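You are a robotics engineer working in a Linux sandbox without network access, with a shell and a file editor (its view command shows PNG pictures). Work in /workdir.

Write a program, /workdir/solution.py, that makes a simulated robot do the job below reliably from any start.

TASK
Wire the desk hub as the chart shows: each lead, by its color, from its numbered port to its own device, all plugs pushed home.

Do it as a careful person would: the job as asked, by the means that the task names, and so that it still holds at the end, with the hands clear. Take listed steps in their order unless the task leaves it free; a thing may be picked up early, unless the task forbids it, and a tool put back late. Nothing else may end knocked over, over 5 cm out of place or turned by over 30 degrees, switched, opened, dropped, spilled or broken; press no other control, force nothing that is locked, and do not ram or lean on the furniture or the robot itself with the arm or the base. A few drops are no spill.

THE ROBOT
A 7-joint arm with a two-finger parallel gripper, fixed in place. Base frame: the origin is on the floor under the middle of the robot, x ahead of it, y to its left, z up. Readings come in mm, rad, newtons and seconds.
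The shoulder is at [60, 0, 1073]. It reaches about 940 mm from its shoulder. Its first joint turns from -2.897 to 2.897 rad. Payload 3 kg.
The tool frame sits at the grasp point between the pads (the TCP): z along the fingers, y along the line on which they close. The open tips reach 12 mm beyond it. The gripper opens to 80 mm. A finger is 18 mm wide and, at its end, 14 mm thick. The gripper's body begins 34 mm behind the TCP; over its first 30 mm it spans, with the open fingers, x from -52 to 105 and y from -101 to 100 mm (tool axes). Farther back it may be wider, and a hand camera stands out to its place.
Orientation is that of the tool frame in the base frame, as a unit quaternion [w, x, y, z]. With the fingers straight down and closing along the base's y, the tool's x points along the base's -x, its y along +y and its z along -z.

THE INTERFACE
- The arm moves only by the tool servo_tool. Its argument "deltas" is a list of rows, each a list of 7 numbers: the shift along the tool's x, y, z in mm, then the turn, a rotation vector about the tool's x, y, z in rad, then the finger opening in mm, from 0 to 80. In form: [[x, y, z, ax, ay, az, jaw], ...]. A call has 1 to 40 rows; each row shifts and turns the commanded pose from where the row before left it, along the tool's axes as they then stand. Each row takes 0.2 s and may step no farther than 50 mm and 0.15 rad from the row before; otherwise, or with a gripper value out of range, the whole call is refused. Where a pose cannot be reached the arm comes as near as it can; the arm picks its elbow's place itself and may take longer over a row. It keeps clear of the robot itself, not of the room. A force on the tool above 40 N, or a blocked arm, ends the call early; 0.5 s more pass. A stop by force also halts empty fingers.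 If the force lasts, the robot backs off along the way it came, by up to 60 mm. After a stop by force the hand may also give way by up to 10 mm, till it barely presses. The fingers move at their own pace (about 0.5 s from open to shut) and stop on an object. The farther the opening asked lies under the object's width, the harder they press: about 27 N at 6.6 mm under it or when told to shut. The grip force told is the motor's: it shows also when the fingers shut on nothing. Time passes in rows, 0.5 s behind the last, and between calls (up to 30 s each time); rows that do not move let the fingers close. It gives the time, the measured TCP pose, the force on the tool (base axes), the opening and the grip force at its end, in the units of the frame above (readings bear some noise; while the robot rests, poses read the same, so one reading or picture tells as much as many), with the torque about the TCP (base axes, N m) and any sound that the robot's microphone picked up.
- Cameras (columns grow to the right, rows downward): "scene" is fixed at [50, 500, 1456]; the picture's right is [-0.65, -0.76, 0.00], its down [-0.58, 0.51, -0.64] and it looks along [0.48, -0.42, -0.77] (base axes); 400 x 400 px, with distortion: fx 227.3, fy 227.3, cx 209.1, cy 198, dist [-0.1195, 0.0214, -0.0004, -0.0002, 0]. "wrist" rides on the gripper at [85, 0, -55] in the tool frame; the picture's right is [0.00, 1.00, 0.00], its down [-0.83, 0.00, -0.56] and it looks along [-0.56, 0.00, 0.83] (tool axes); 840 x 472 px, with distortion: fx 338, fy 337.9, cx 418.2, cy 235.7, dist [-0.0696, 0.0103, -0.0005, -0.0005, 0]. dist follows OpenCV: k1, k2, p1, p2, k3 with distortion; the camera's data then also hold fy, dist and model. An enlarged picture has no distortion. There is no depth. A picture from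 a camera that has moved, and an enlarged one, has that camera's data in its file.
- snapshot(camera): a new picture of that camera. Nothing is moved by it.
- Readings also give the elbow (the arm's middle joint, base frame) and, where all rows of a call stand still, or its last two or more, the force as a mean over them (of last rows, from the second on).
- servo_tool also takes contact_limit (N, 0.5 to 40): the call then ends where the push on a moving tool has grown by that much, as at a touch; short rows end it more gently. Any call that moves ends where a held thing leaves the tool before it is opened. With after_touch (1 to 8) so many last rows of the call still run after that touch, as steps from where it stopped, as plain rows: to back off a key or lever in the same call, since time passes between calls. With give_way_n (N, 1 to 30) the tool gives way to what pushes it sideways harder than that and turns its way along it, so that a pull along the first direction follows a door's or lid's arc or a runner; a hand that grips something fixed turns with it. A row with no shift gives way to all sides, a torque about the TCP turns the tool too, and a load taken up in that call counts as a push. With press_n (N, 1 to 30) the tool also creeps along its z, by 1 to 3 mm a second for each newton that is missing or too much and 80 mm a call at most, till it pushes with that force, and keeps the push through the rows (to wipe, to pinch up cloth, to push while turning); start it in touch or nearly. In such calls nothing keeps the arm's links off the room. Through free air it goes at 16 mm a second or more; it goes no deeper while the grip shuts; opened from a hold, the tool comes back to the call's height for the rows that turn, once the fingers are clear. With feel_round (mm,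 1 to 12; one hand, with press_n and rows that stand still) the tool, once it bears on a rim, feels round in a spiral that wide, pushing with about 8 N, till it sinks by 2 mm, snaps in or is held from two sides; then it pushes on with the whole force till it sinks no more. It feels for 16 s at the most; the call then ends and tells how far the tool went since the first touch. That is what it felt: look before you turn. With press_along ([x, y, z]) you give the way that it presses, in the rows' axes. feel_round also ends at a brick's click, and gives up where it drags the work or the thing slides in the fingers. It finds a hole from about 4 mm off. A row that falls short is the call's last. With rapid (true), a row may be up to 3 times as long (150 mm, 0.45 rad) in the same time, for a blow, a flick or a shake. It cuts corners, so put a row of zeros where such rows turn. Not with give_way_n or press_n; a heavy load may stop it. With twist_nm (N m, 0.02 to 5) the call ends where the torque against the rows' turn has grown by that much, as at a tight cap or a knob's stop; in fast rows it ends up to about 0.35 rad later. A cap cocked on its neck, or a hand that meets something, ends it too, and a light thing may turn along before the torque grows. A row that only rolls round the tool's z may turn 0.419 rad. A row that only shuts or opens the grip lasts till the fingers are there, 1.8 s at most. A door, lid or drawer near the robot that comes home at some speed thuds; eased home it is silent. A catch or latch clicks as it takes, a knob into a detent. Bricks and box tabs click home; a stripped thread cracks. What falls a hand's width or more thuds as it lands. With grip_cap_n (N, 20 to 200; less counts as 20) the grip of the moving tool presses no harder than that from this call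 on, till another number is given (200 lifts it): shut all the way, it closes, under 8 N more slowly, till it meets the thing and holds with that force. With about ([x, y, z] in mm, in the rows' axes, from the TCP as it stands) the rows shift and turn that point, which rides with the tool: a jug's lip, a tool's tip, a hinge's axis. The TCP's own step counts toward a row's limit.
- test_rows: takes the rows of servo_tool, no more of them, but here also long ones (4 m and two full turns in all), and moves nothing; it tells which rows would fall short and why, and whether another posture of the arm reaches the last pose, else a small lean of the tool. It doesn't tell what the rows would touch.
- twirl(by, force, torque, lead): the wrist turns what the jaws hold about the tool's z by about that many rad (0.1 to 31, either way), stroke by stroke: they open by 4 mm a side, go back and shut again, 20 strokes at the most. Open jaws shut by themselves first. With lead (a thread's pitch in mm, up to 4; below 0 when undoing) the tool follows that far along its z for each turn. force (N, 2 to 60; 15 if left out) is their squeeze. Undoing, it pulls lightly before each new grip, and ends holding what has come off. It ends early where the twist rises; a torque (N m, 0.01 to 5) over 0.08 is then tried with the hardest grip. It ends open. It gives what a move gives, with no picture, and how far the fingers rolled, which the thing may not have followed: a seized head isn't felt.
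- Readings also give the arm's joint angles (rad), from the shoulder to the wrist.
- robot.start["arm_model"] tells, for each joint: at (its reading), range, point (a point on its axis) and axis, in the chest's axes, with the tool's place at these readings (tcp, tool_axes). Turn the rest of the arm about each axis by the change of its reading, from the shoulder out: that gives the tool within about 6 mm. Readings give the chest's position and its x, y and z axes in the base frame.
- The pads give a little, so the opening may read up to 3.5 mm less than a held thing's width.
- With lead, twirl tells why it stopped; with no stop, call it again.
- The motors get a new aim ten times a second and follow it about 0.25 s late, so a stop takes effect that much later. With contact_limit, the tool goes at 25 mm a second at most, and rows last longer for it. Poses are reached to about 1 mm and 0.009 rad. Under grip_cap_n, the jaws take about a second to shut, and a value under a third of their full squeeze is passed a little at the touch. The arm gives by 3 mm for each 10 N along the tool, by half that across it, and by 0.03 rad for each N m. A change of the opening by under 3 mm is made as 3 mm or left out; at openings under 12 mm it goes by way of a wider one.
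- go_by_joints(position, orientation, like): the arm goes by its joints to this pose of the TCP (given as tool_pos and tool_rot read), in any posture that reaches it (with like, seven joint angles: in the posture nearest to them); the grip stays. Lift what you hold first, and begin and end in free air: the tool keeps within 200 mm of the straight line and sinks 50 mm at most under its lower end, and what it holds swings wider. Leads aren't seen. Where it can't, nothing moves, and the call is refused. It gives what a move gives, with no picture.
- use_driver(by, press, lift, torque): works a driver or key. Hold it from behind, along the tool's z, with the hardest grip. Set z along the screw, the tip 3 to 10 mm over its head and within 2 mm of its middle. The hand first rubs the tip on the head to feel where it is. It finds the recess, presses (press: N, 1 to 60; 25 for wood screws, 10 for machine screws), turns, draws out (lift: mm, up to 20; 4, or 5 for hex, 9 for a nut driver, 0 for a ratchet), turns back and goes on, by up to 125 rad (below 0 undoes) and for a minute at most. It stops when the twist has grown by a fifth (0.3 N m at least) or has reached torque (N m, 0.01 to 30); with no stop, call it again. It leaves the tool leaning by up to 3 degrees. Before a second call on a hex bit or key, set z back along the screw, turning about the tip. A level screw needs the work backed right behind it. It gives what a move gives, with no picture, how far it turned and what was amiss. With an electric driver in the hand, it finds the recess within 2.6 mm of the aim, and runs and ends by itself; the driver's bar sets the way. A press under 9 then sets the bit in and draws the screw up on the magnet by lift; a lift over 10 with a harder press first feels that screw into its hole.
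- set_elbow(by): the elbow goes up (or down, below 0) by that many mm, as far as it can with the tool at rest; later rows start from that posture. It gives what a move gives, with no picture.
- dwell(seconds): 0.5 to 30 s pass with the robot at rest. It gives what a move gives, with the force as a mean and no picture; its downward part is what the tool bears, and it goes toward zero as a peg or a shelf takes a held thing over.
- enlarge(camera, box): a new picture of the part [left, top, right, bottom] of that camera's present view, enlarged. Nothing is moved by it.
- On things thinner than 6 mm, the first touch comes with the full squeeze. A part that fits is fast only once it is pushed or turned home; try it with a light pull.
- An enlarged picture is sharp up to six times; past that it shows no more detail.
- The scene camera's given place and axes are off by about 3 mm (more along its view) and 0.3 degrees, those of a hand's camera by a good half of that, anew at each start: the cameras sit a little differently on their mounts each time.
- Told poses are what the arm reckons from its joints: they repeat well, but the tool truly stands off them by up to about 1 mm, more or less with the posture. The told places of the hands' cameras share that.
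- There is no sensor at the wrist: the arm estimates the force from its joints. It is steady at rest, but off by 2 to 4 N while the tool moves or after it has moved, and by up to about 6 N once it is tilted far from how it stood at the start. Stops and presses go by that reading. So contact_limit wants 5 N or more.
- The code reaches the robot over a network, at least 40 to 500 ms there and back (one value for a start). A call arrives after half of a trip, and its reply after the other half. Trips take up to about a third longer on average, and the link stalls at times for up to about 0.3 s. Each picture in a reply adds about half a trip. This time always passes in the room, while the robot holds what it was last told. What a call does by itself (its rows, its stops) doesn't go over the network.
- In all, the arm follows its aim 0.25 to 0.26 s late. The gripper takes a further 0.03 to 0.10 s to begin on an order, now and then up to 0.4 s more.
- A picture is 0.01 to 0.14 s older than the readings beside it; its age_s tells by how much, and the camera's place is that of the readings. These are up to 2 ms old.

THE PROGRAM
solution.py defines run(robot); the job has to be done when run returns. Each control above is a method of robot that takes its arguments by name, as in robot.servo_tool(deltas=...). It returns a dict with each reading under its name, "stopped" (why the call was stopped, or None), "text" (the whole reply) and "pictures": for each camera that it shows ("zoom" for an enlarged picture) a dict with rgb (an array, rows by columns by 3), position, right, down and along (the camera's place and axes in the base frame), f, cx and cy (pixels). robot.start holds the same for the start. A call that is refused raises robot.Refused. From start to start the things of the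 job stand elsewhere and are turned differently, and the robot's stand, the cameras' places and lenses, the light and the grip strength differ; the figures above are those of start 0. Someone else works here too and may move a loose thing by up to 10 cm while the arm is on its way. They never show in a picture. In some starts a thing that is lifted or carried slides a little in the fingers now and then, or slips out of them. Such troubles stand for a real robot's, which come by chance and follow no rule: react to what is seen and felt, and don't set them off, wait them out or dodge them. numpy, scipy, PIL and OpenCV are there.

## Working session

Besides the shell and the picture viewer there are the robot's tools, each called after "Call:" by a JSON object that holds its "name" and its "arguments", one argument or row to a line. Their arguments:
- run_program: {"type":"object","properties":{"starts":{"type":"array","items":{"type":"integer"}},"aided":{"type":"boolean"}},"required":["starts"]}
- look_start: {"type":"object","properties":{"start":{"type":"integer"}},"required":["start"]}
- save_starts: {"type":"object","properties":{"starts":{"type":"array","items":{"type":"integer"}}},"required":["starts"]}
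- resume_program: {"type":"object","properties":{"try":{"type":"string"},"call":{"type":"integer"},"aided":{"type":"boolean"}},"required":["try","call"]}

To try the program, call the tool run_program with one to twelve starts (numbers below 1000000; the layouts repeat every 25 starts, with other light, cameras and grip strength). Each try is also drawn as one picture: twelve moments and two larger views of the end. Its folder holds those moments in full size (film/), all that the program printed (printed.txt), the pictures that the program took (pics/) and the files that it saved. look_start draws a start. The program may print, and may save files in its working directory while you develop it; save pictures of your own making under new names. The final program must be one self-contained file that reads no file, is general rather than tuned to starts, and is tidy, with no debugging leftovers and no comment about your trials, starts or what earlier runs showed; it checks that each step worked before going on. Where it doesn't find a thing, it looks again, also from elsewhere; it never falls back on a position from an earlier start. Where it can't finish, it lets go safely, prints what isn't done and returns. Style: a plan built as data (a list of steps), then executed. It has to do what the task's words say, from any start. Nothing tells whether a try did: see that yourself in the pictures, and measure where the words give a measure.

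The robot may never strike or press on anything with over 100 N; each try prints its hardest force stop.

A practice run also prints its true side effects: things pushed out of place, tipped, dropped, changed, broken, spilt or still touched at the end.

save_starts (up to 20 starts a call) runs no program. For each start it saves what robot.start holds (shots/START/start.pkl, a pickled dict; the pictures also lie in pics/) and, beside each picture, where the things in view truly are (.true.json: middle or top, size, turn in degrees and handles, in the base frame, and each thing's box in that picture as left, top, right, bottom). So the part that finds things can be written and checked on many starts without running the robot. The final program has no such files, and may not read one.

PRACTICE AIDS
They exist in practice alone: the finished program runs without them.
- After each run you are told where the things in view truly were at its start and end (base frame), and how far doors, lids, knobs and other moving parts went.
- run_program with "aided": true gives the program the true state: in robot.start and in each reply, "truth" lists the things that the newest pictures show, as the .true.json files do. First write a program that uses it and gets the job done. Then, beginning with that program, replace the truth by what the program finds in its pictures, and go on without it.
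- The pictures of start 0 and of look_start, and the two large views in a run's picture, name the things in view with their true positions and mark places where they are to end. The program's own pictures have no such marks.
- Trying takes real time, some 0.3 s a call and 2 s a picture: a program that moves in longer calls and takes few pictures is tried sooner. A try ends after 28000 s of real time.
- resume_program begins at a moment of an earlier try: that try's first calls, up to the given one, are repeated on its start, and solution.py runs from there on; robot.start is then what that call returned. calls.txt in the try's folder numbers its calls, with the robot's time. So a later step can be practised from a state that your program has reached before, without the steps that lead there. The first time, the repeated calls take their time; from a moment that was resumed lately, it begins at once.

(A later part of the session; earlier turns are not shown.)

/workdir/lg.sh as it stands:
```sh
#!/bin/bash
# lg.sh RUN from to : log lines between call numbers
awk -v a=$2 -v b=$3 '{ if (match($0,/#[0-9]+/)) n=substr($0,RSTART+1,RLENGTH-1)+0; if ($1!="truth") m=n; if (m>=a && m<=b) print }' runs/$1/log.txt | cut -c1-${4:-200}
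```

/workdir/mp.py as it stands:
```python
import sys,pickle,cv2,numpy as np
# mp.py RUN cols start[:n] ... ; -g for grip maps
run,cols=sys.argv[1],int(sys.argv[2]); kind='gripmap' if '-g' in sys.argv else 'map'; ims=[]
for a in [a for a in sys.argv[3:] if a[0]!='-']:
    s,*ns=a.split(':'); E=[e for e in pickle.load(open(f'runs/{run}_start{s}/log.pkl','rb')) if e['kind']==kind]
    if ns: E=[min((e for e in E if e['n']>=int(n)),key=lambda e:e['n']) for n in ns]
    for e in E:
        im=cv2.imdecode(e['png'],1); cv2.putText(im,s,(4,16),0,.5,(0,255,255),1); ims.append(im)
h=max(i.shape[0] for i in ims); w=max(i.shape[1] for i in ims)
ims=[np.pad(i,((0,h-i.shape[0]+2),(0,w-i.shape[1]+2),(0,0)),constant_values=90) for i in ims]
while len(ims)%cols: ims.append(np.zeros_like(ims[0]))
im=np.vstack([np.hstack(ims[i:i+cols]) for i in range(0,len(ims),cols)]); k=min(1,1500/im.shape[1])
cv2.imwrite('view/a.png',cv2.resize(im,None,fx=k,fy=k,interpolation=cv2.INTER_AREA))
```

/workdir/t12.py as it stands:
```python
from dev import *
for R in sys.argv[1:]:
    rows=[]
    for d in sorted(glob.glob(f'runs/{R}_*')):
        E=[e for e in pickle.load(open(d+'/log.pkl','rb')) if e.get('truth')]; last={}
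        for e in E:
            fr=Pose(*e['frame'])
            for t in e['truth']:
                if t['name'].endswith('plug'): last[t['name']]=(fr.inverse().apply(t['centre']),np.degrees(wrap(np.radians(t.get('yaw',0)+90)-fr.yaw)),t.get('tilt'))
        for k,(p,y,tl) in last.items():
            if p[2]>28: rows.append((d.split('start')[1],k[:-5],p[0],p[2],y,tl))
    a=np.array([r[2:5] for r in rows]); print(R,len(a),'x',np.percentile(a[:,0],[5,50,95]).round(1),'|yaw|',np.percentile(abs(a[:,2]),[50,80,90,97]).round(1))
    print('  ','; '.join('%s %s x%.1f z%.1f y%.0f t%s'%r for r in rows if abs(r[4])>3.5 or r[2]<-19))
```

Call:
{"name": "run_program", "arguments": {
  "starts": [50,51,52,53,54,55,56,57,58,64,70,71],
  "aided": true
}}

```text
start 50: the program ran to its end; ended at 1693 s after 1105 calls; force stops 0; side effects: none; picture: runs/036_start50/film.png
truly, at the start (base frame, mm): red lead middle [448.0, 278.0, 743.0]; red wide plug middle [567.0, 308.0, 745.0], turned -63.0 degrees; red small plug middle [538.0, 361.0, 745.0], turned -63.0 degrees; yellow lead middle [272.0, 464.0, 742.0]; white lead middle [370.0, 258.0, 743.0]; white wide plug middle [459.0, 344.0, 746.0], turned -32.0 degrees; green lead middle [700.0, 22.0, 742.0]; green wide plug middle [800.0, 102.0, 745.0], turned -81.0 degrees; green small plug middle [808.0, 42.0, 745.0], turned -81.0 degrees; orange lead middle [615.0, 176.0, 742.0]; orange wide plug middle [647.0, 295.0, 745.0], turned -29.0 degrees; orange small plug middle [699.0, 265.0, 745.0], turned -29.0 degrees; blue lead middle [616.0, 36.0, 742.0]; blue wide plug middle [680.0, 142.0, 745.0], turned -45.0 degrees; blue small plug middle [723.0, 99.0, 745.0], turned -45.0 degrees
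truly, at the end (base frame, mm): red lead middle [449.0, 426.0, 761.0]; red wide plug middle [577.0, 399.0, 776.0], turned -44.0 degrees; red small plug middle [395.0, 580.0, 776.0], turned -44.0 degrees; yellow lead middle [480.0, 368.0, 758.0]; yellow wide plug middle [624.0, 352.0, 776.0], turned -47.0 degrees; yellow small plug middle [457.0, 518.0, 776.0], turned -45.0 degrees; white lead middle [505.0, 362.0, 757.0]; white wide plug middle [601.0, 376.0, 776.0], turned 135.0 degrees; white small plug middle [520.0, 457.0, 776.0], turned -45.0 degrees; green lead middle [647.0, 180.0, 759.0]; green wide plug middle [649.0, 327.0, 776.0], turned -45.0 degrees; green small plug middle [753.0, 222.0, 776.0], turned -45.0 degrees; orange lead middle [674.0, 195.0, 754.0]; orange wide plug middle [592.0, 355.0, 745.0], turned 54.0 degrees; orange small plug middle [814.0, 160.0, 776.0], turned -47.0 degrees; blue lead middle [710.0, 140.0, 754.0]
Not done: orange lead into port 6

start 51: the program ran to its end; ended at 962 s after 497 calls; force stops 0; side effects: none; picture: runs/036_start51/film.png
truly, at the start (base frame, mm): red lead middle [451.0, 287.0, 742.0]; red wide plug middle [568.0, 327.0, 745.0], turned -57.0 degrees; red small plug middle [535.0, 376.0, 745.0], turned -57.0 degrees; yellow lead middle [282.0, 380.0, 742.0]; yellow wide plug middle [393.0, 435.0, 745.0], turned -49.0 degrees; yellow small plug middle [353.0, 480.0, 745.0], turned -49.0 degrees; white lead middle [411.0, 170.0, 740.0]; white wide plug middle [518.0, 235.0, 745.0], turned -43.0 degrees; white small plug middle [472.0, 277.0, 746.0], turned -47.0 degrees; green lead middle [711.0, -43.0, 742.0]; green wide plug middle [752.0, 73.0, 745.0], turned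 -34.0 degrees; green small plug middle [801.0, 39.0, 745.0], turned -34.0 degrees; orange lead middle [598.0, 144.0, 742.0]; orange wide plug middle [620.0, 265.0, 745.0], turned -23.0 degrees; orange small plug middle [671.0, 241.0, 745.0], turned -34.0 degrees; blue lead middle [645.0, 135.0, 744.0]
truly, at the end (base frame, mm): red lead middle [463.0, 453.0, 758.0]; red wide plug middle [612.0, 435.0, 776.0], turned -45.0 degrees; red small plug middle [430.0, 615.0, 776.0], turned -45.0 degrees; yellow lead middle [495.0, 409.0, 755.0]; yellow wide plug middle [660.0, 387.0, 776.0], turned -47.0 degrees; yellow small plug middle [492.0, 553.0, 776.0], turned -45.0 degrees; white lead middle [511.0, 371.0, 758.0]; white wide plug middle [636.0, 411.0, 776.0], turned -45.0 degrees; white small plug middle [556.0, 492.0, 776.0], turned -45.0 degrees; green lead middle [655.0, 231.0, 758.0]; green wide plug middle [684.0, 363.0, 776.0], turned -45.0 degrees; green small plug middle [788.0, 257.0, 776.0], turned -45.0 degrees; orange lead middle [712.0, 176.0, 756.0]; orange wide plug middle [732.0, 315.0, 776.0], turned -45.0 degrees; orange small plug middle [850.0, 195.0, 776.0], turned -45.0 degrees; blue lead middle [748.0, 171.0, 755.0]
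All six leads are plugged in.

start 52: the program ran to its end; ended at 879 s after 560 calls; force stops 0; side effects: none; picture: runs/036_start52/film.png
truly, at the start (base frame, mm): red lead middle [506.0, 181.0, 742.0]; red wide plug middle [606.0, 253.0, 745.0], turned -40.0 degrees; red small plug middle [559.0, 291.0, 745.0], turned -40.0 degrees; yellow lead middle [334.0, 457.0, 742.0]; yellow wide plug middle [443.0, 515.0, 745.0], turned -48.0 degrees; yellow small plug middle [402.0, 559.0, 745.0], turned -48.0 degrees; white lead middle [406.0, 345.0, 742.0]; white wide plug middle [526.0, 376.0, 745.0], turned -61.0 degrees; white small plug middle [498.0, 429.0, 745.0], turned -61.0 degrees; green lead middle [700.0, -129.0, 743.0]; green wide plug middle [723.0, -8.0, 745.0], turned -24.0 degrees; green small plug middle [777.0, -35.0, 746.0], turned -26.0 degrees; orange lead middle [632.0, 158.0, 742.0]; orange wide plug middle [696.0, 263.0, 745.0], turned -45.0 degrees; orange small plug middle [738.0, 220.0, 745.0], turned -45.0 degrees; blue lead middle [764.0, -20.0, 742.0]
truly, at the end (base frame, mm): red lead middle [463.0, 377.0, 758.0]; red wide plug middle [612.0, 364.0, 776.0], turned -45.0 degrees; red small plug middle [430.0, 544.0, 776.0], turned -44.0 degrees; yellow lead middle [498.0, 339.0, 760.0]; yellow wide plug middle [660.0, 316.0, 776.0], turned -45.0 degrees; yellow small plug middle [492.0, 482.0, 776.0], turned -45.0 degrees; white lead middle [502.0, 319.0, 755.0]; white wide plug middle [636.0, 340.0, 776.0], turned -46.0 degrees; white small plug middle [556.0, 421.0, 776.0], turned -45.0 degrees; green lead middle [667.0, 151.0, 756.0]; green wide plug middle [684.0, 292.0, 776.0], turned -43.0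 degrees; green small plug middle [788.0, 187.0, 776.0], turned -45.0 degrees; orange lead middle [698.0, 128.0, 756.0]; orange wide plug middle [732.0, 244.0, 776.0], turned -45.0 degrees; orange small plug middle [850.0, 125.0, 776.0], turned -46.0 degrees; blue lead middle [746.0, 102.0, 761.0]
All six leads are plugged in.

start 53: the program ran to its end; ended at 968 s after 598 calls; force stops 0; side effects: none; picture: runs/036_start53/film.png
truly, at the start (base frame, mm): red lead middle [180.0, 414.0, 743.0]; red wide plug middle [238.0, 527.0, 745.0], turned -19.0 degrees; red small plug middle [181.0, 530.0, 745.0], turned -17.0 degrees; yellow lead middle [-22.0, 460.0, 742.0]; yellow wide plug middle [12.0, 579.0, 745.0], turned -2.0 degrees; yellow small plug middle [-48.0, 580.0, 745.0], turned -2.0 degrees; white lead middle [109.0, 437.0, 742.0]; white wide plug middle [112.0, 562.0, 745.0], turned 11.0 degrees; white small plug middle [54.0, 547.0, 745.0], turned 13.0 degrees; green lead middle [608.0, 419.0, 742.0]; green wide plug middle [539.0, 521.0, 745.0], turned 20.0 degrees; green small plug middle [596.0, 540.0, 745.0], turned 20.0 degrees; orange lead middle [323.0, 395.0, 742.0]; orange wide plug middle [281.0, 511.0, 745.0], turned 6.0 degrees; orange small plug middle [341.0, 516.0, 745.0], turned 6.0 degrees; blue lead middle [422.0, 483.0, 742.0]
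truly, at the end (base frame, mm): red lead middle [79.0, 559.0, 763.0]; red wide plug middle [175.0, 640.0, 775.0], turned 0.0 degrees; red small plug middle [-79.0, 639.0, 776.0], turned 6.0 degrees; yellow lead middle [129.0, 555.0, 760.0]; yellow wide plug middle [243.0, 640.0, 776.0], turned 0.0 degrees; yellow small plug middle [7.0, 639.0, 775.0], turned 0.0 degrees; white lead middle [138.0, 526.0, 758.0]; white wide plug middle [209.0, 640.0, 776.0], turned -1.0 degrees; white small plug middle [95.0, 641.0, 776.0], turned 0.0 degrees; green lead middle [350.0, 526.0, 758.0]; green wide plug middle [278.0, 640.0, 776.0], turned 0.0 degrees; green small plug middle [425.0, 639.0, 776.0], turned 0.0 degrees; orange lead middle [429.0, 527.0, 756.0]; orange wide plug middle [345.0, 640.0, 776.0], turned 0.0 degrees; orange small plug middle [513.0, 639.0, 776.0], turned 0.0 degrees; blue lead middle [458.0, 550.0, 757.0]
All six leads are plugged in.

start 54: the program ran to its end; ended at 956 s after 568 calls; force stops 0; side effects: none; picture: runs/036_start54/film.png
truly, at the start (base frame, mm): red lead middle [464.0, 192.0, 742.0]; red wide plug middle [540.0, 289.0, 745.0], turned -24.0 degrees; red small plug middle [485.0, 313.0, 745.0], turned -24.0 degrees; yellow lead middle [235.0, 506.0, 742.0]; yellow wide plug middle [357.0, 490.0, 745.0], turned -83.0 degrees; yellow small plug middle [349.0, 550.0, 745.0], turned -83.0 degrees; white lead middle [309.0, 342.0, 742.0]; white wide plug middle [418.0, 400.0, 745.0], turned -48.0 degrees; white small plug middle [379.0, 445.0, 745.0], turned -48.0 degrees; green lead middle [673.0, -34.0, 742.0]; green wide plug middle [764.0, 48.0, 745.0], turned -62.0 degrees; green small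 plug middle [791.0, -6.0, 745.0], turned -62.0 degrees; orange lead middle [539.0, 99.0, 742.0]; orange wide plug middle [572.0, 218.0, 745.0], turned -29.0 degrees; orange small plug middle [624.0, 187.0, 745.0], turned -29.0 degrees; blue lead middle [571.0, 21.0, 742.0]
truly, at the end (base frame, mm): red lead middle [393.0, 377.0, 758.0]; red wide plug middle [541.0, 364.0, 776.0], turned -44.0 degrees; red small plug middle [359.0, 544.0, 776.0], turned -44.0 degrees; yellow lead middle [428.0, 339.0, 760.0]; yellow wide plug middle [589.0, 316.0, 776.0], turned -45.0 degrees; yellow small plug middle [421.0, 483.0, 776.0], turned -45.0 degrees; white lead middle [432.0, 317.0, 754.0]; white wide plug middle [565.0, 340.0, 776.0], turned -46.0 degrees; white small plug middle [485.0, 421.0, 775.0], turned -45.0 degrees; green lead middle [584.0, 160.0, 758.0]; green wide plug middle [614.0, 292.0, 776.0], turned -45.0 degrees; green small plug middle [717.0, 187.0, 776.0], turned -45.0 degrees; orange lead middle [641.0, 105.0, 756.0]; orange wide plug middle [662.0, 244.0, 776.0], turned -45.0 degrees; orange small plug middle [779.0, 124.0, 776.0], turned -45.0 degrees; blue lead middle [677.0, 100.0, 757.0]
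All six leads are plugged in.

start 55: the program ran to its end; ended at 884 s after 540 calls; force stops 0; side effects: none; picture: runs/036_start55/film.png
truly, at the start (base frame, mm): red lead middle [459.0, 274.0, 742.0]; red wide plug middle [574.0, 316.0, 745.0], turned -58.0 degrees; red small plug middle [541.0, 364.0, 745.0], turned -51.0 degrees; yellow lead middle [305.0, 415.0, 742.0]; yellow wide plug middle [378.0, 514.0, 745.0], turned -22.0 degrees; yellow small plug middle [322.0, 536.0, 745.0], turned -22.0 degrees; white lead middle [398.0, 274.0, 744.0]; white wide plug middle [461.0, 381.0, 745.0], turned -16.0 degrees; white small plug middle [403.0, 398.0, 745.0], turned -15.0 degrees; green lead middle [693.0, -65.0, 742.0]; green wide plug middle [714.0, 57.0, 745.0], turned -24.0 degrees; orange lead middle [482.0, 143.0, 742.0]; orange wide plug middle [566.0, 234.0, 745.0], turned -57.0 degrees; orange small plug middle [598.0, 183.0, 745.0], turned -57.0 degrees; blue lead middle [576.0, 60.0, 742.0]; blue wide plug middle [644.0, 163.0, 745.0], turned -48.0 degrees
truly, at the end (base frame, mm): red lead middle [429.0, 413.0, 758.0]; red wide plug middle [577.0, 400.0, 776.0], turned -45.0 degrees; red small plug middle [395.0, 580.0, 776.0], turned -45.0 degrees; yellow lead middle [464.0, 375.0, 758.0]; yellow wide plug middle [625.0, 352.0, 776.0], turned -45.0 degrees; yellow small plug middle [457.0, 518.0, 776.0], turned -45.0 degrees; white lead middle [468.0, 352.0, 757.0]; white wide plug middle [601.0, 376.0, 776.0], turned -45.0 degrees; white small plug middle [520.0, 457.0, 776.0], turned -45.0 degrees; green lead middle [619.0, 195.0, 758.0]; green wide plug middle [649.0, 328.0, 776.0], turned -45.0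 degrees; green small plug middle [753.0, 222.0, 776.0], turned -45.0 degrees; orange lead middle [677.0, 140.0, 756.0]; orange wide plug middle [697.0, 280.0, 776.0], turned -45.0 degrees; orange small plug middle [815.0, 160.0, 776.0], turned -45.0 degrees; blue lead middle [713.0, 136.0, 757.0]
All six leads are plugged in.

start 56: the program ran to its end; ended at 877 s after 526 calls; force stops 0; side effects: none; picture: runs/036_start56/film.png
truly, at the start (base frame, mm): red lead middle [325.0, 460.0, 742.0]; red wide plug middle [360.0, 579.0, 745.0], turned -2.0 degrees; red small plug middle [300.0, 579.0, 745.0], turned -2.0 degrees; yellow lead middle [77.0, 313.0, 742.0]; yellow wide plug middle [121.0, 428.0, 745.0], turned -7.0 degrees; yellow small plug middle [62.0, 434.0, 745.0], turned -7.0 degrees; white lead middle [234.0, 338.0, 742.0]; white wide plug middle [221.0, 461.0, 745.0], turned 20.0 degrees; white small plug middle [165.0, 440.0, 745.0], turned 20.0 degrees; green lead middle [580.0, 309.0, 743.0]; green wide plug middle [614.0, 423.0, 746.0], turned -33.0 degrees; green small plug middle [667.0, 400.0, 745.0], turned -31.0 degrees; orange lead middle [422.0, 349.0, 742.0]; orange wide plug middle [374.0, 462.0, 745.0], turned 9.0 degrees; orange small plug middle [434.0, 470.0, 745.0], turned 9.0 degrees; blue lead middle [533.0, 401.0, 743.0]
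truly, at the end (base frame, mm): red lead middle [161.0, 495.0, 758.0]; red wide plug middle [275.0, 590.0, 776.0], turned 0.0 degrees; red small plug middle [19.0, 589.0, 776.0], turned 0.0 degrees; yellow lead middle [213.0, 494.0, 758.0]; yellow wide plug middle [343.0, 590.0, 776.0], turned 0.0 degrees; yellow small plug middle [107.0, 589.0, 776.0], turned 0.0 degrees; white lead middle [233.0, 480.0, 756.0]; white wide plug middle [310.0, 590.0, 776.0], turned 1.0 degrees; white small plug middle [195.0, 591.0, 776.0], turned 0.0 degrees; green lead middle [469.0, 485.0, 759.0]; green wide plug middle [378.0, 590.0, 776.0], turned 2.0 degrees; green small plug middle [525.0, 589.0, 776.0], turned 0.0 degrees; orange lead middle [519.0, 479.0, 757.0]; orange wide plug middle [445.0, 590.0, 776.0], turned 0.0 degrees; orange small plug middle [613.0, 589.0, 776.0], turned -1.0 degrees; blue lead middle [545.0, 501.0, 758.0]
All six leads are plugged in.

start 57: the program ran to its end; ended at 1138 s after 691 calls; force stops 0; side effects: none; picture: runs/036_start57/film.png
truly, at the start (base frame, mm): red lead middle [240.0, 510.0, 742.0]; red wide plug middle [290.0, 629.0, 745.0], turned 12.0 degrees; red small plug middle [231.0, 616.0, 745.0], turned 12.0 degrees; yellow lead middle [-29.0, 503.0, 742.0]; yellow wide plug middle [12.0, 620.0, 745.0], turned -5.0 degrees; yellow small plug middle [-47.0, 624.0, 745.0], turned -5.0 degrees; white lead middle [27.0, 427.0, 742.0]; white wide plug middle [123.0, 505.0, 745.0], turned -37.0 degrees; white small plug middle [75.0, 541.0, 745.0], turned -37.0 degrees; green lead middle [579.0, 452.0, 742.0]; green wide plug middle [552.0, 572.0, 745.0], turned -1.0 degrees; green small plug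 middle [612.0, 569.0, 745.0], turned -1.0 degrees; orange lead middle [281.0, 437.0, 742.0]; orange wide plug middle [291.0, 560.0, 745.0], turned -18.0 degrees; orange small plug middle [347.0, 540.0, 745.0], turned -18.0 degrees; blue lead middle [423.0, 511.0, 742.0]
truly, at the end (base frame, mm): red lead middle [43.0, 543.0, 757.0]; red wide plug middle [175.0, 640.0, 776.0], turned 0.0 degrees; red small plug middle [-81.0, 639.0, 776.0], turned 1.0 degrees; yellow lead middle [122.0, 536.0, 758.0]; yellow wide plug middle [243.0, 640.0, 776.0], turned -1.0 degrees; yellow small plug middle [7.0, 639.0, 776.0], turned 0.0 degrees; white lead middle [148.0, 524.0, 755.0]; white wide plug middle [209.0, 640.0, 776.0], turned 0.0 degrees; white small plug middle [95.0, 641.0, 776.0], turned 0.0 degrees; green lead middle [350.0, 526.0, 758.0]; green wide plug middle [277.0, 640.0, 776.0], turned 0.0 degrees; green small plug middle [425.0, 639.0, 776.0], turned 0.0 degrees; orange lead middle [424.0, 528.0, 755.0]; orange wide plug middle [345.0, 640.0, 776.0], turned 0.0 degrees; orange small plug middle [513.0, 639.0, 776.0], turned 0.0 degrees; blue lead middle [459.0, 550.0, 756.0]
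All six leads are plugged in.

start 58: the program ran to its end; ended at 1085 s after 664 calls; force stops 0; side effects: none; picture: runs/036_start58/film.png
truly, at the start (base frame, mm): red lead middle [205.0, -377.0, 744.0]; red wide plug middle [250.0, -484.0, 745.0], turned -149.0 degrees; red small plug middle [301.0, -452.0, 745.0], turned -149.0 degrees; yellow lead middle [417.0, -214.0, 742.0]; yellow wide plug middle [455.0, -332.0, 745.0], turned -148.0 degrees; yellow small plug middle [505.0, -299.0, 745.0], turned -148.0 degrees; white lead middle [110.0, -354.0, 742.0]; white wide plug middle [212.0, -424.0, 745.0], turned -111.0 degrees; white small plug middle [233.0, -368.0, 745.0], turned -111.0 degrees; green lead middle [3.0, -642.0, 742.0]; green wide plug middle [67.0, -747.0, 745.0], turned -162.0 degrees; green small plug middle [10.0, -764.0, 745.0], turned -162.0 degrees; orange lead middle [161.0, -473.0, 742.0]; orange wide plug middle [252.0, -562.0, 745.0], turned -158.0 degrees; orange small plug middle [196.0, -583.0, 745.0], turned -158.0 degrees; blue lead middle [56.0, -591.0, 744.0]
truly, at the end (base frame, mm): red lead middle [343.0, -356.0, 757.0]; red wide plug middle [329.0, -506.0, 776.0], turned -136.0 degrees; red small plug middle [509.0, -324.0, 776.0], turned -134.0 degrees; yellow lead middle [306.0, -389.0, 759.0]; yellow wide plug middle [281.0, -554.0, 776.0], turned -135.0 degrees; yellow small plug middle [447.0, -386.0, 776.0], turned -135.0 degrees; white lead middle [261.0, -409.0, 755.0]; white wide plug middle [305.0, -530.0, 776.0], turned -135.0 degrees; white small plug middle [386.0, -450.0, 776.0], turned -135.0 degrees; green lead middle [125.0, -548.0, 758.0]; green wide plug middle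 [257.0, -578.0, 776.0], turned -135.0 degrees; green small plug middle [151.0, -682.0, 776.0], turned -135.0 degrees; orange lead middle [63.0, -614.0, 756.0]; orange wide plug middle [209.0, -626.0, 776.0], turned -135.0 degrees; orange small plug middle [89.0, -744.0, 776.0], turned -135.0 degrees; blue lead middle [66.0, -642.0, 756.0]
All six leads are plugged in.

start 64: the program ran to its end; ended at 1075 s after 637 calls; force stops 0; side effects: none; picture: runs/036_start64/film.png
truly, at the start (base frame, mm): red lead middle [413.0, 353.0, 743.0]; red wide plug middle [530.0, 392.0, 745.0], turned -57.0 degrees; red small plug middle [497.0, 442.0, 745.0], turned -57.0 degrees; yellow lead middle [280.0, 575.0, 742.0]; white lead middle [359.0, 391.0, 743.0]; white wide plug middle [418.0, 502.0, 745.0], turned -14.0 degrees; green lead middle [693.0, 153.0, 742.0]; green wide plug middle [771.0, 255.0, 745.0], turned -63.0 degrees; green small plug middle [797.0, 201.0, 745.0], turned -63.0 degrees; orange lead middle [511.0, 313.0, 742.0]; orange wide plug middle [605.0, 394.0, 745.0], turned -63.0 degrees; orange small plug middle [630.0, 340.0, 745.0], turned -63.0 degrees; blue lead middle [595.0, 139.0, 742.0]; blue wide plug middle [649.0, 251.0, 745.0], turned -40.0 degrees; blue small plug middle [695.0, 213.0, 745.0], turned -40.0 degrees
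truly, at the end (base frame, mm): red lead middle [381.0, 526.0, 758.0]; red wide plug middle [541.0, 506.0, 776.0], turned -45.0 degrees; red small plug middle [359.0, 686.0, 776.0], turned -44.0 degrees; yellow lead middle [434.0, 467.0, 757.0]; yellow wide plug middle [589.0, 458.0, 776.0], turned -45.0 degrees; yellow small plug middle [422.0, 624.0, 776.0], turned -45.0 degrees; white lead middle [443.0, 440.0, 754.0]; white wide plug middle [566.0, 481.0, 776.0], turned -44.0 degrees; white small plug middle [485.0, 563.0, 776.0], turned -45.0 degrees; green lead middle [606.0, 287.0, 759.0]; green wide plug middle [613.0, 433.0, 776.0], turned -45.0 degrees; green small plug middle [717.0, 328.0, 776.0], turned -45.0 degrees; orange lead middle [647.0, 253.0, 760.0]; orange wide plug middle [662.0, 386.0, 776.0], turned -45.0 degrees; orange small plug middle [779.0, 266.0, 776.0], turned -45.0 degrees; blue lead middle [674.0, 242.0, 758.0]
All six leads are plugged in.

start 70: the program ran to its end; ended at 995 s after 609 calls; force stops 0; side effects: none; picture: runs/036_start70/film.png
truly, at the start (base frame, mm): red lead middle [244.0, 505.0, 742.0]; red wide plug middle [267.0, 626.0, 745.0], turned 3.0 degrees; red small plug middle [208.0, 621.0, 745.0], turned 3.0 degrees; yellow lead middle [35.0, 479.0, 742.0]; yellow wide plug middle [35.0, 602.0, 745.0], turned 14.0 degrees; yellow small plug middle [-23.0, 587.0, 745.0], turned 14.0 degrees; white lead middle [203.0, 415.0, 743.0]; white wide plug middle [245.0, 531.0, 745.0], turned -4.0 degrees; white small plug middle [185.0, 538.0, 745.0], turned -6.0 degrees; green lead middle [549.0, 462.0, 744.0]; green wide plug middle [569.0, 581.0, 745.0], turned -19.0 degrees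; green small plug middle [625.0, 559.0, 745.0], turned -23.0 degrees; orange lead middle [348.0, 401.0, 742.0]; orange wide plug middle [328.0, 523.0, 745.0], turned -5.0 degrees; orange small plug middle [387.0, 517.0, 745.0], turned -5.0 degrees; blue lead middle [462.0, 497.0, 743.0]
truly, at the end (base frame, mm): red lead middle [107.0, 542.0, 758.0]; red wide plug middle [226.0, 640.0, 776.0], turned 0.0 degrees; red small plug middle [-31.0, 639.0, 776.0], turned 1.0 degrees; yellow lead middle [160.0, 544.0, 761.0]; yellow wide plug middle [293.0, 640.0, 776.0], turned 0.0 degrees; yellow small plug middle [57.0, 639.0, 776.0], turned 0.0 degrees; white lead middle [205.0, 524.0, 754.0]; white wide plug middle [259.0, 640.0, 776.0], turned -1.0 degrees; white small plug middle [145.0, 641.0, 776.0], turned 0.0 degrees; green lead middle [399.0, 526.0, 758.0]; green wide plug middle [328.0, 640.0, 776.0], turned 1.0 degrees; green small plug middle [475.0, 639.0, 776.0], turned 0.0 degrees; orange lead middle [480.0, 527.0, 756.0]; orange wide plug middle [396.0, 640.0, 776.0], turned 0.0 degrees; orange small plug middle [563.0, 639.0, 776.0], turned 0.0 degrees; blue lead middle [509.0, 548.0, 754.0]
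All six leads are plugged in.

start 71: the program ran to its end; ended at 1333 s after 804 calls; force stops 1, the hardest at 40 N; side effects: none; picture: runs/036_start71/film.png
truly, at the start (base frame, mm): red lead middle [509.0, 171.0, 742.0]; red wide plug middle [598.0, 256.0, 745.0], turned -32.0 degrees; red small plug middle [547.0, 287.0, 745.0], turned -32.0 degrees; yellow lead middle [267.0, 238.0, 742.0]; yellow wide plug middle [388.0, 260.0, 745.0], turned -65.0 degrees; yellow small plug middle [362.0, 314.0, 745.0], turned -65.0 degrees; white lead middle [392.0, 334.0, 743.0]; white wide plug middle [489.0, 412.0, 745.0], turned -31.0 degrees; white small plug middle [438.0, 443.0, 745.0], turned -31.0 degrees; green lead middle [744.0, -79.0, 742.0]; green wide plug middle [769.0, 42.0, 745.0], turned -26.0 degrees; green small plug middle [822.0, 14.0, 745.0], turned -26.0 degrees; orange lead middle [598.0, 60.0, 743.0]; orange wide plug middle [597.0, 183.0, 745.0], turned -14.0 degrees; orange small plug middle [656.0, 169.0, 745.0], turned -14.0 degrees; blue lead middle [582.0, 45.0, 744.0]
truly, at the end (base frame, mm): red lead middle [426.0, 343.0, 758.0]; red wide plug middle [577.0, 329.0, 776.0], turned -45.0 degrees; red small plug middle [395.0, 509.0, 776.0], turned -44.0 degrees; yellow lead middle [464.0, 305.0, 759.0]; yellow wide plug middle [624.0, 281.0, 776.0], turned -48.0 degrees; yellow small plug middle [457.0, 447.0, 776.0], turned -45.0 degrees; white lead middle [465.0, 291.0, 757.0]; white wide plug middle [601.0, 305.0, 776.0], turned -45.0 degrees; white small plug middle [520.0, 386.0, 776.0], turned -45.0 degrees; green lead middle [619.0, 125.0, 757.0]; green wide plug middle [649.0, 257.0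, 776.0], turned -45.0 degrees; green small plug middle [753.0, 151.0, 776.0], turned -45.0 degrees; orange lead middle [676.0, 70.0, 754.0]; orange wide plug middle [697.0, 209.0, 776.0], turned -45.0 degrees; orange small plug middle [815.0, 89.0, 776.0], turned -45.0 degrees; blue lead middle [710.0, 67.0, 760.0]
All six leads are plugged in.
```

```bash
cd /workdir; python3 sm.py 036 -b 50 71 | cut -c1-250
```

```text
== 50
   ok: yCA= rp1= wLI= op6=
112 white>port2~to(-196,216) (-123,132,6@13 m.003) b20t9y0S w16.2 lay_down OK
   ok: gMI= bp5=
170 green>port4~to(-91,-197) (-58,-290,6@-24 m.004) b20t20y0 w16.1 lay_down OK survey
   ok: gMI=
223 blue>port5~to(-105,-151) (-76,-151,5@-0 m.004) b20t20y0 w16.1 lay_down OK survey
   ok: rDR rp1 bFA
342 blue>port5 (-103,-140,6@31 m.004) b20t9y0S w16.1 OK
   ok: oVI
402 orange>port6 (-76,29,5@82 m.004) NOGRIP x
414 orange>port6 (-77,29,6@81 m.004) NOGRIP x
426 orange>port6 (-77,29,6@82 m.004) NOGRIP x
438 orange>port6 (-76,29,6@82 m.004) NOGRIP x
450 orange>port6 (-76,29,5@81 m.004) NOGRIP x
462 yellow>port3 (-84,254,6@-35 m.005) b20t20y0 w16.1 POP#478 OK
   seats #502 red>DRIVE:None orange>VIDEO:3.60
   ok: rDR
540 yellow>CARDS (-135,362,5@72 m.004) b20t20y0 w13.0 OK
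570 white>port2 (-152,284,9@93 m.006 dip6) ERR[-14.3,-1.2,-2.2,-159.2] b20t14y0 w10.3 x
593 white>port2 (-152,284,9@92 m.006 dip8) ERR[-14.3,-1.1,-2.5,-154.1] b20t9y0S w10.3 straighten POSTPONED
611 white>LIGHT (-200,266,8@133 m.005) ERR[-15.,-0.5,-1.4,-157.1] b20t20y0S w10.0 x
630 white>LIGHT (-200,266,8@132 m.004) ERR[-15.1,-0.3,-1.4,-155.2] b20t20y0S w10.2 straighten POSTPONED
   ok: gp4 gMI
703 orange>port6 (-39,57,6@98 m.006) NOGRIP x
721 orange>port6 (-39,57,6@98 m.006) NOGRIP x
733 orange>port6 (-39,57,6@98 m.006) NOGRIP x
745 orange>port6 (-39,57,6@98 m.006) NOGRIP x
757 orange>port6 (-39,57,6@99 m.007) NOGRIP x
769 white>port2 (-154,284,9@92 m.007 dip8) ERR[-14.9,-0.8,-3.,-152.5] b20t14y0 w10.3 straighten lay_down CARRYFAIL x
811 white>port2 survey NOTFOUND true[-218.4 -106.9   10.2] PULL#850 [-206,-47@44 -168,-25 c1.7 w2.4 x
862 white>port2 (-196,-97,5@-109 m.003 dip18) ERR[-15.1,0.2,0.4,-178.5] b20t9y0S w16.3 OK
   ok: wLI
923 orange>port6 (-39,57,6@100 m.010) NOGRIP x
935 orange>port6 (-39,57,6@99 m.011) NOGRIP x
947 orange>port6 (-39,57,6@98 m.008) NOGRIP x
959 orange>port6 (-39,57,6@98 m.008) NOGRIP x
971 orange>port6 (-39,57,6@98 m.009) NOGRIP x
983 orange>port6 (-39,57,6@98 m.009) NOGRIP x
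995 orange>port6 (-39,57,6@98 m.009) NOGRIP x
1007 orange>port6 (-39,57,6@99 m.010) NOGRIP x
1019 orange>port6 (-39,57,6@98 m.010) NOGRIP x
1031 orange>port6 (-39,57,6@98 m.008) NOGRIP x
1043 orange>port6 (-39,57,6@98 m.008) NOGRIP x
1055 orange>port6 (-39,57,6@98 m.008) NOGRIP x
1067 orange>port6 (-39,57,6@99 m.010) NOGRIP x
1079 orange>port6 (-39,57,6@98 m.008) NOGRIP x
1091 orange>port6 (-39,57,6@98 m.010) NOGRIP x
== 71
   ok: gp4= gMI= wp2= yp3= op6= rp1= wLI= oVI=
193 blue>port5~to(-106,-132) (-128,-185,6@20 m.003) POSTPONED survey
217 red>DRIVE~to(-76,103) (-50,80,6@13 m.003) b20t20y0 STOP#228 w13.0 lay_down OK
   ok: wp2=
256 blue>port5~to(-151,-60) (-128,-185,6@21 m.004) b30t4y-26 CROWD26 x
268 blue>port5~to(-151,-60) (-128,-185,6@21 m.004) b30t4y-26 CROWD26 x
280 blue>FAN~to(-106,-160) (-117,-204,6@19 m.003) b15t29y-26S CROWD35 PULL#292 [-233,-256@34 -331,-308 c8.5 w2.0 x
303 blue>FAN~to(-106,-160) (-220,-243,6@36 m.004) POSTPONED
309 orange>port6~to(-136,-95) (-191,-119,6@34 m.004) b20t20y0 w16.0 lay_down OK survey
   ok: rp1=
360 blue>port5~to(-211,-87) (-191,-212,5@20 m.009) b23t4y26S CROWD20 POSTPONED
372 orange>VIDEO (-178,-188,6@24 m.006) b17t29y26S CROWD3 w13.0 OK
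   ok: op6
430 yellow>port3 (-185,120,6@-10 m.006) b20t9y0S w16.0 OK
459 yellow>CARDS (-190,262,5@61 m.005 dip6) b20t14y0 w13.2 OK
489 blue>port5 (-183,-244,6@10 m.004) b17t4y0S CROWD37 PULL#502 [-290,-257@5 -327,-174 c6.0 w1.1 x
513 blue>port5 (-235,-233,6@-36 m.004) ERR[37.6,12.8,1.7,46.3] b20t9y0S w16.0 OK
   ok: bFA
573 white>port2 (-121,139,6@0 m.003) b20t20y0 w16.0 POP#589 tug#589 OK
   seats #613 yellow>CARDS:None
613 yellow>CARDS (-75,174,6@26 m.005) b20t20y0 w13.0 OK
   ok: wLI rDR
711 red>port1 (-107,-14,6@-78 m.004) b20t9y0S w16.0 OK
   seats #801 yellow>port3:3.60
   ok: gp4 gMI
```

```bash
cd /workdir && python3 t12.py 036; grep -h "^cpu" runs/036_start*/log.txt; grep -c make_plan runs/036_start*/log.txt
```

```text
036 132 x [-17.  -15.6 -14.5] |yaw| [0.1 1.  1.1 3. ]
   50 white wide x-13.9 z36.2 y180 t90; 53 red small x-15.8 z36.1 y6 t91; 64 blue wide x-16.2 z35.8 y4 t90
cpu 187.00646951299998 sounds {'snap': 12, 'pop': 1}
cpu 68.573319187 sounds {'snap': 12}
cpu 72.59329938799999 sounds {'snap': 12}
cpu 73.239773922 sounds {'snap': 12}
cpu 70.76815365 sounds {'snap': 12}
cpu 68.05268500199999 sounds {'snap': 12}
cpu 69.258072247 sounds {'snap': 12}
cpu 94.97712802299999 sounds {'snap': 12}
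cpu 99.066510479 sounds {'snap': 12}
cpu 96.528092699 sounds {'snap': 12}
cpu 91.414217757 sounds {'snap': 12}
cpu 110.284836053 sounds {'snap': 13, 'pop': 1}
runs/036_start50/log.txt:3
runs/036_start51/log.txt:2
runs/036_start52/log.txt:2
runs/036_start53/log.txt:2
runs/036_start54/log.txt:2
runs/036_start55/log.txt:2
runs/036_start56/log.txt:2
runs/036_start57/log.txt:3
runs/036_start58/log.txt:3
runs/036_start64/log.txt:3
runs/036_start70/log.txt:3
runs/036_start71/log.txt:3
```

```bash
cd /workdir && ./lg.sh 036_start71 222 234 190; grep -h "make_plan" runs/036_start50/log.txt | sed 's/  */ /g' | cut -c1-700; ./lg.sh 036_start50 402 414 200 | grep -v note_pl; python3 mp.py 036 3 50:414 50:462 50:721
```

```text
  < #223 note_plugs [[v219 v221 v223] red] -> {[red small]:Plug(red [-50.1  79.8   5.6]@13 w14.3 m0.003 roll3 pitch-1) [red wide]:Plug(red [-104.4  -16.5    5.4]@11 w17.5 m0.004 roll2 pitch-
  < #223 locate  -> [Plug(red [-50.1  79.8   5.6]@13 w14.3 m0.003 roll3 pitch-1) [v219 v221 v223]] 
    truth #223 in plug axes [-16.5   0.3  -0.2] dyaw 0.3 tilt 90
  < #223 choose_grip  -> [Hold(b20.0 a9.8 t20.0 y0) 28.00 0.00] 
      #225 t372 servo p[-69.2  75.6  81.2] F[-0.5 -0.6 -1.6] w27.8    
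  < #226 is_still_there  -> True 
      #227 t374 servo p[-70.4  75.2  31.4] F[-0.1 -0.1 -0.7] w27.8    
      #228 t377 servo p[-69.6  75.6  15.4] F[ 0.6 -0.4 -1.6] w27.8 {'contact_limit': 6}  stopped in row 9: the force on the tool passed its limit at 40 N (the readings are from after the sto
      #229 t377 servo p[-69.8  75.6  16.7] F[ 0.4 -0.2 -1.4] w27.8    
      #230 t378 servo p[-69.8  75.6  16.5] F[ 0.4 -0.3 -1.3] w13.0    
  < #230 grasp  -> True 
  < #230 is_covered  -> False 
  > #230 lay_down [ red>DRIVE Hold(b20.2 a11.0 t20.0 y0) [-75.6 102.9   5.5]@13 30.00]
      #231 t380 servo p[-69.7  75.6  29.9] F[ 0.1 -0.2 -1.6] w13.0 {'contact_limit': 9.0}   
      #232 t382 servo p[-95.1  98.6  30.3] F[ 0.6 -1.1 -0.6] w13.0 {'contact_limit': 9.0}   
  < #232 carry  -> True 
      #233 t383 servo p[-95.2  98.5  16.5] F[ 0.4 -0.5 -1.4] w13.0 {'contact_limit': 6}   
      #234 t384 servo p[-95.2  98.5  16.4] F[ 0.4 -0.6 -1.4] w21.0    
 < #34 make_plan -> [yellow>CARDS to [-120.9 357.2 5.5]@-17 red>port1 to [-105.9 18.5 5.5]@-17 white>LIGHT to [-195.7 274.3 5.5]@14 orange>port6 to [-90.9 -9.9 5.5]@16 white>port2 to [-195.6 215.5 5.5]@13 green>MIC to [-165.9 -285.3 5.5]@-17 blue>port5 to [ -75.3 -151.2 5.5]@-0 green>port4 to [ -90.9 -197. 5.5]@-17 red>DRIVE red>port1 blue>port5 blue>FAN orange>VIDEO orange>port6 yellow>port3 yellow>CARDS green>port4 green>MIC white>port2 white>LIGHT] 
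 < #202 make_plan -> [green>MIC to [-165.7 -282.5 5.5]@-15 blue>port5 to [-105.3 -151.3 5.5]@-1 red>DRIVE red>port1 blue>FAN blue>port5 orange>VIDEO orange>port6 yellow>port3 yellow>CARDS green>port4 green>MIC white>port2 white>LIGHT] 
 < #254 make_plan -> [red>DRIVE red>port1 blue>FAN blue>port5 orange>VIDEO orange>port6 yellow>port3 yellow>CARDS white>port2 white>LIGHT green>port4 green>MIC] 
      #402 t653 servo p[ -70.2 -253.9  150.1] F[-0.3  0.   0.5] w79.6    
  < #402 connect  -> True 
> #402 connect [ orange>port6]
  < #408 locate  -> [Plug(orange [-76.4  28.7   5.3]@82 w17.6 m0.004 roll1 pitch1) [v404 v406 v408]] 
    truth #408 in plug axes [-15.6  -0.4  -0. ] dyaw -0.8 tilt 90
  < #408 choose_grip  -> [None 0.00 inf] 
  < #414 choose_pull  -> None limit 18.0
  < #414 connect  -> False 
> #414 connect [ orange>port6]
```

View /workdir/view/a.png

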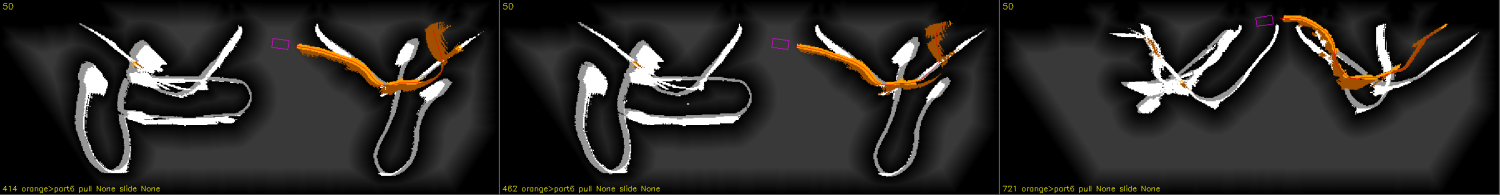

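```bash
cd /workdir && python3 t25.py 036_start50 414 orange wide VIDEO port1,DRIVE,FAN,port5,VIDEO | sed 's/np.float64//g' | cut -c1-200; python3 ov.py 036:50 036:71; cat ov.py
```

```text
[404, 406, 408, 410, 412, 414] 75 [[-83.0, -14.0], [-86.0, -34.0], [-90.0, -54.0], [-95.0, -73.0], [-101.0, -92.0], [-108.0, -111.0], [-116.0, -129.0], [-128.0, -145.0], [-144.0, -157.0], [-153.0, -17
((61.65793178291172), array([-84.89, -29.22,  12.9 ]), (36.70640985066653), array([-167.39,  -66.72,   12.9 ]), (32.318483704623844)) 0.655869722366333
3 [-85. -29.] True 4 ((48.0), 45) 25 ((3.3), array([-167.,  -67.]))
5 [-86. -39.] True 4 ((83.1), -45) 25 ((3.3), array([-169.,  -77.]))
7 [-89. -49.] True 5 ((108.9), -45) 25 ((3.6), array([-171.,  -86.]))
9 [-91. -59.] True 6 ((38.0), 45) 25 ((4.7), array([-188.,  -66.]))
11 [-94. -68.] True 6 ((92.4), -25) 0 []
13 [-97. -78.] True 6 ((95.3), -25) 0 []
15 [-100.  -87.] True 6 ((101.7), -25) 0 []
17 [-103.  -97.] True 6 ((103.7), -25) 0 []
19 [-106. -106.] True 6 ((108.8), -25) 0 []
21 [-109. -116.] True 6 ((129.8), -25) 0 []
23 [-114. -125.] True 6 ((131.9), 0) 0 []
25 [-119. -133.] True 6 ((117.2), 0) 0 []
27 [-125. -141.] True 6 ((106.1), 0) 0 []
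29 [-133. -148.] True 6 ((106.5), 0) 0 []
31 [-141. -154.] True 6 ((111.7), 0) 0 []
33 [-147. -161.] True 6 ((104.3), 0) 0 []
35 [-152. -170.] True 6 ((104.2), -25) 0 []
37 [-154. -180.] False 6 ((127.4), -25) 0 []
39 [-152. -189.] True 6 ((131.6), 0) 0 []
41 [-149. -199.] True 6 ((129.4), 25) 0 []
43 [-147. -209.] True 6 ((163.7), 0) 0 []
from dev import *
import re
def survey_ns(run):
    L=open(f'runs/{run}/log.txt').read(); m=re.search(r'note_plugs \[\[([v\d ]+)\]',L); return [int(v[1:]) for v in m[1].split()]
def ortho(views,k=1.0):
    pts=grid(np.arange(20,-365,-1/k),np.arange(470,-395,-1/k),[2.0])[:,:,0]; best=np.full(pts.shape[:2],np.inf); im=np.zeros(pts.shape[:2]+(3,),np.float32)
    for v in views:
        L=LeadView(v); w=v.sample(pts,L.known); d=np.abs(pts[...,1]-v.pose.p[1])+1e4*(w<.9)
        c=v.sample(pts,np.float32(v.rgb)); m=d<best; im[m]=c[m]; best[m]=d[m]
    im[best>1e3]=0; return np.ascontiguousarray(np.clip(im*min(140/np.median(im[best<1e3]),2.5),0,255).astype(np.uint8))
def px(p,k): return (int((470-p[1])*k),int((20-p[0])*k))
if __name__=='__main__':
  ims=[]; k=.6
  for s in sys.argv[1:]:
    run=s.replace(':','_start'); views=[view_of(run,n) for n in survey_ns(run)]; im=ortho(views,k); L=open(f'runs/{run}/log.txt').read()
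    plugs={(m[1],m[2]):np.array([float(x) for x in m.groups()[2:]]) for m in reversed(list(re.finditer(r'\[(\w+) (\w+)\]:Plug\(\w+ \[\s*(\S+)\s+(\S+)\s+(\S+?)\s*\]@(\S+)',L)))}
    seen=[]
    for m in re.finditer(r'set_aside \[ (\w+)>(\w+) to \[\s*(\S+)\s+(\S+)',L):
        key=(m[1],'wide' if m[2].startswith('port') else 'small')
        if key not in seen: seen.append(key); cv2.arrowedLine(im,px(plugs[key],k),px((float(m[3]),float(m[4])),k),PAL[m[1]],1,tipLength=.15)
    order=list(dict.fromkeys(m[1][0] for m in re.finditer(r'connect \[ (\w+)>',L)))
    cv2.putText(im,s+' '+''.join(order),(4,im.shape[0]-6),0,.55,(0,255,255),2); ims.append(im)
  montage(ims,3,rot=False)
```

View /workdir/view/a.png

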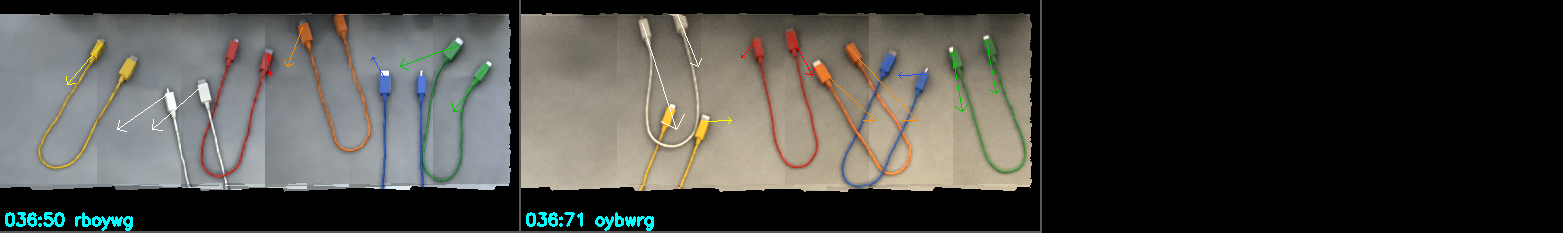

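```bash
cd /workdir && ./lg.sh 036_start50 474 481 170 | grep -v "^  < .*carry"; ./lg.sh 036_start71 585 592 170| grep -v "^  < .*carry"; python3 pv.py 036_start50 3 0.62 466 472 502 71:577 71:583 71:615
```

```text
      #474 t741 servo p[-99.4 266.   15.2] F[-0.8  0.4 -0.8] w31.3 {'contact_limit': 6}   
      #475 t742 servo p[-99.5 266.1  15.3] F[-0.8  0.5 -0.7] w16.1    
  < #475 grasp  -> True 
  < #475 is_covered  -> False 
  > #475 plug_in [ yellow>port3 Hold(b20.0 a9.8 t20.0 y0)]
  < #475 way_over  -> [[-99.9 265.4  88. ]@-35 [-96.2 203.3 190. ]@-26 [-92.5 141.2 190. ]@-17 [-88.8  79.1 137.7]@-9 [-85.  17.  88.]@0 [-85.  17.  88.]@-0] 
      #476 t744 servo p[-99.8 266.   29.2] F[ 0.2 -0.8 -2.2] w16.1 {'contact_limit': 9.0}   
      #477 t747 servo p[-99.5 265.8  87.5] F[-1.   0.6 -0.7] w16.1 {'contact_limit': 9.0}   
      #478 t752 servo p[-96.  203.9 190.9] F[ 0.5  0.8 -1.6] w16.1 {'contact_limit': 9.0} pop  
      #479 t755 servo p[-92.6 141.7 189.9] F[-0.2  2.5  0.7] w16.1 {'contact_limit': 9.0}   
      #480 t759 servo p[-88.1  79.6 138. ] F[ 0.6 -1.3  0.8] w16.1 {'contact_limit': 9.0}   
      #481 t763 servo p[-84.3  16.9  88.6] F[-1.1  0.8  0.2] w16.1 {'contact_limit': 9.0}   
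      #585 t962 servo p[-141.   138.6   15.4] F[ 0.   0.6 -0.7] w31.1 {'contact_limit': 6}   
      #586 t963 servo p[-141.   138.8   15.4] F[0.3 1.4 2.1] w16.0    
  < #586 grasp  -> True 
  < #586 is_covered  -> False 
  > #586 plug_in [ white>port2 Hold(b19.9 a9.9 t20.0 y0)]
  < #586 way_over  -> [[-141.2  138.8   88. ]@0 [-127.1  116.8  190. ]@0 [-113.    94.9  190. ]@0 [-98.9  72.9 190. ]@0 [-84.9  51.  190. ]@0 [-84.9  51.   88. ]@-0] 
      #587 t964 servo p[-141.2  138.3   29.2] F[ 0.7 -0.1 -2.3] w16.0 {'contact_limit': 9.0}   
      #588 t967 servo p[-141.8  138.8   87.7] F[ 0.5  0.6 -1.1] w16.0 {'contact_limit': 9.0}   
      #589 t972 servo p[-130.1  120.   172.7] F[ 0.9 -1.1 -1.1] w16.0 {'contact_limit': 9.0} pop stopped in row 6: the force on the tool changed by as much as was asked; 
      #590 t973 servo p[-127.7  116.9  189.9] F[ 0.4 -0.4 -1.6] w16.0 {'contact_limit': 9.0}   
      #591 t975 servo p[-112.6   95.3  190.5] F[-0.4 -0.1 -1.2] w16.0 {'contact_limit': 9.0}   
      #592 t977 servo p[-98.7  73.5 189.9] F[-1.2  0.1 -0.5] w16.0 {'contact_limit': 9.0}   
```

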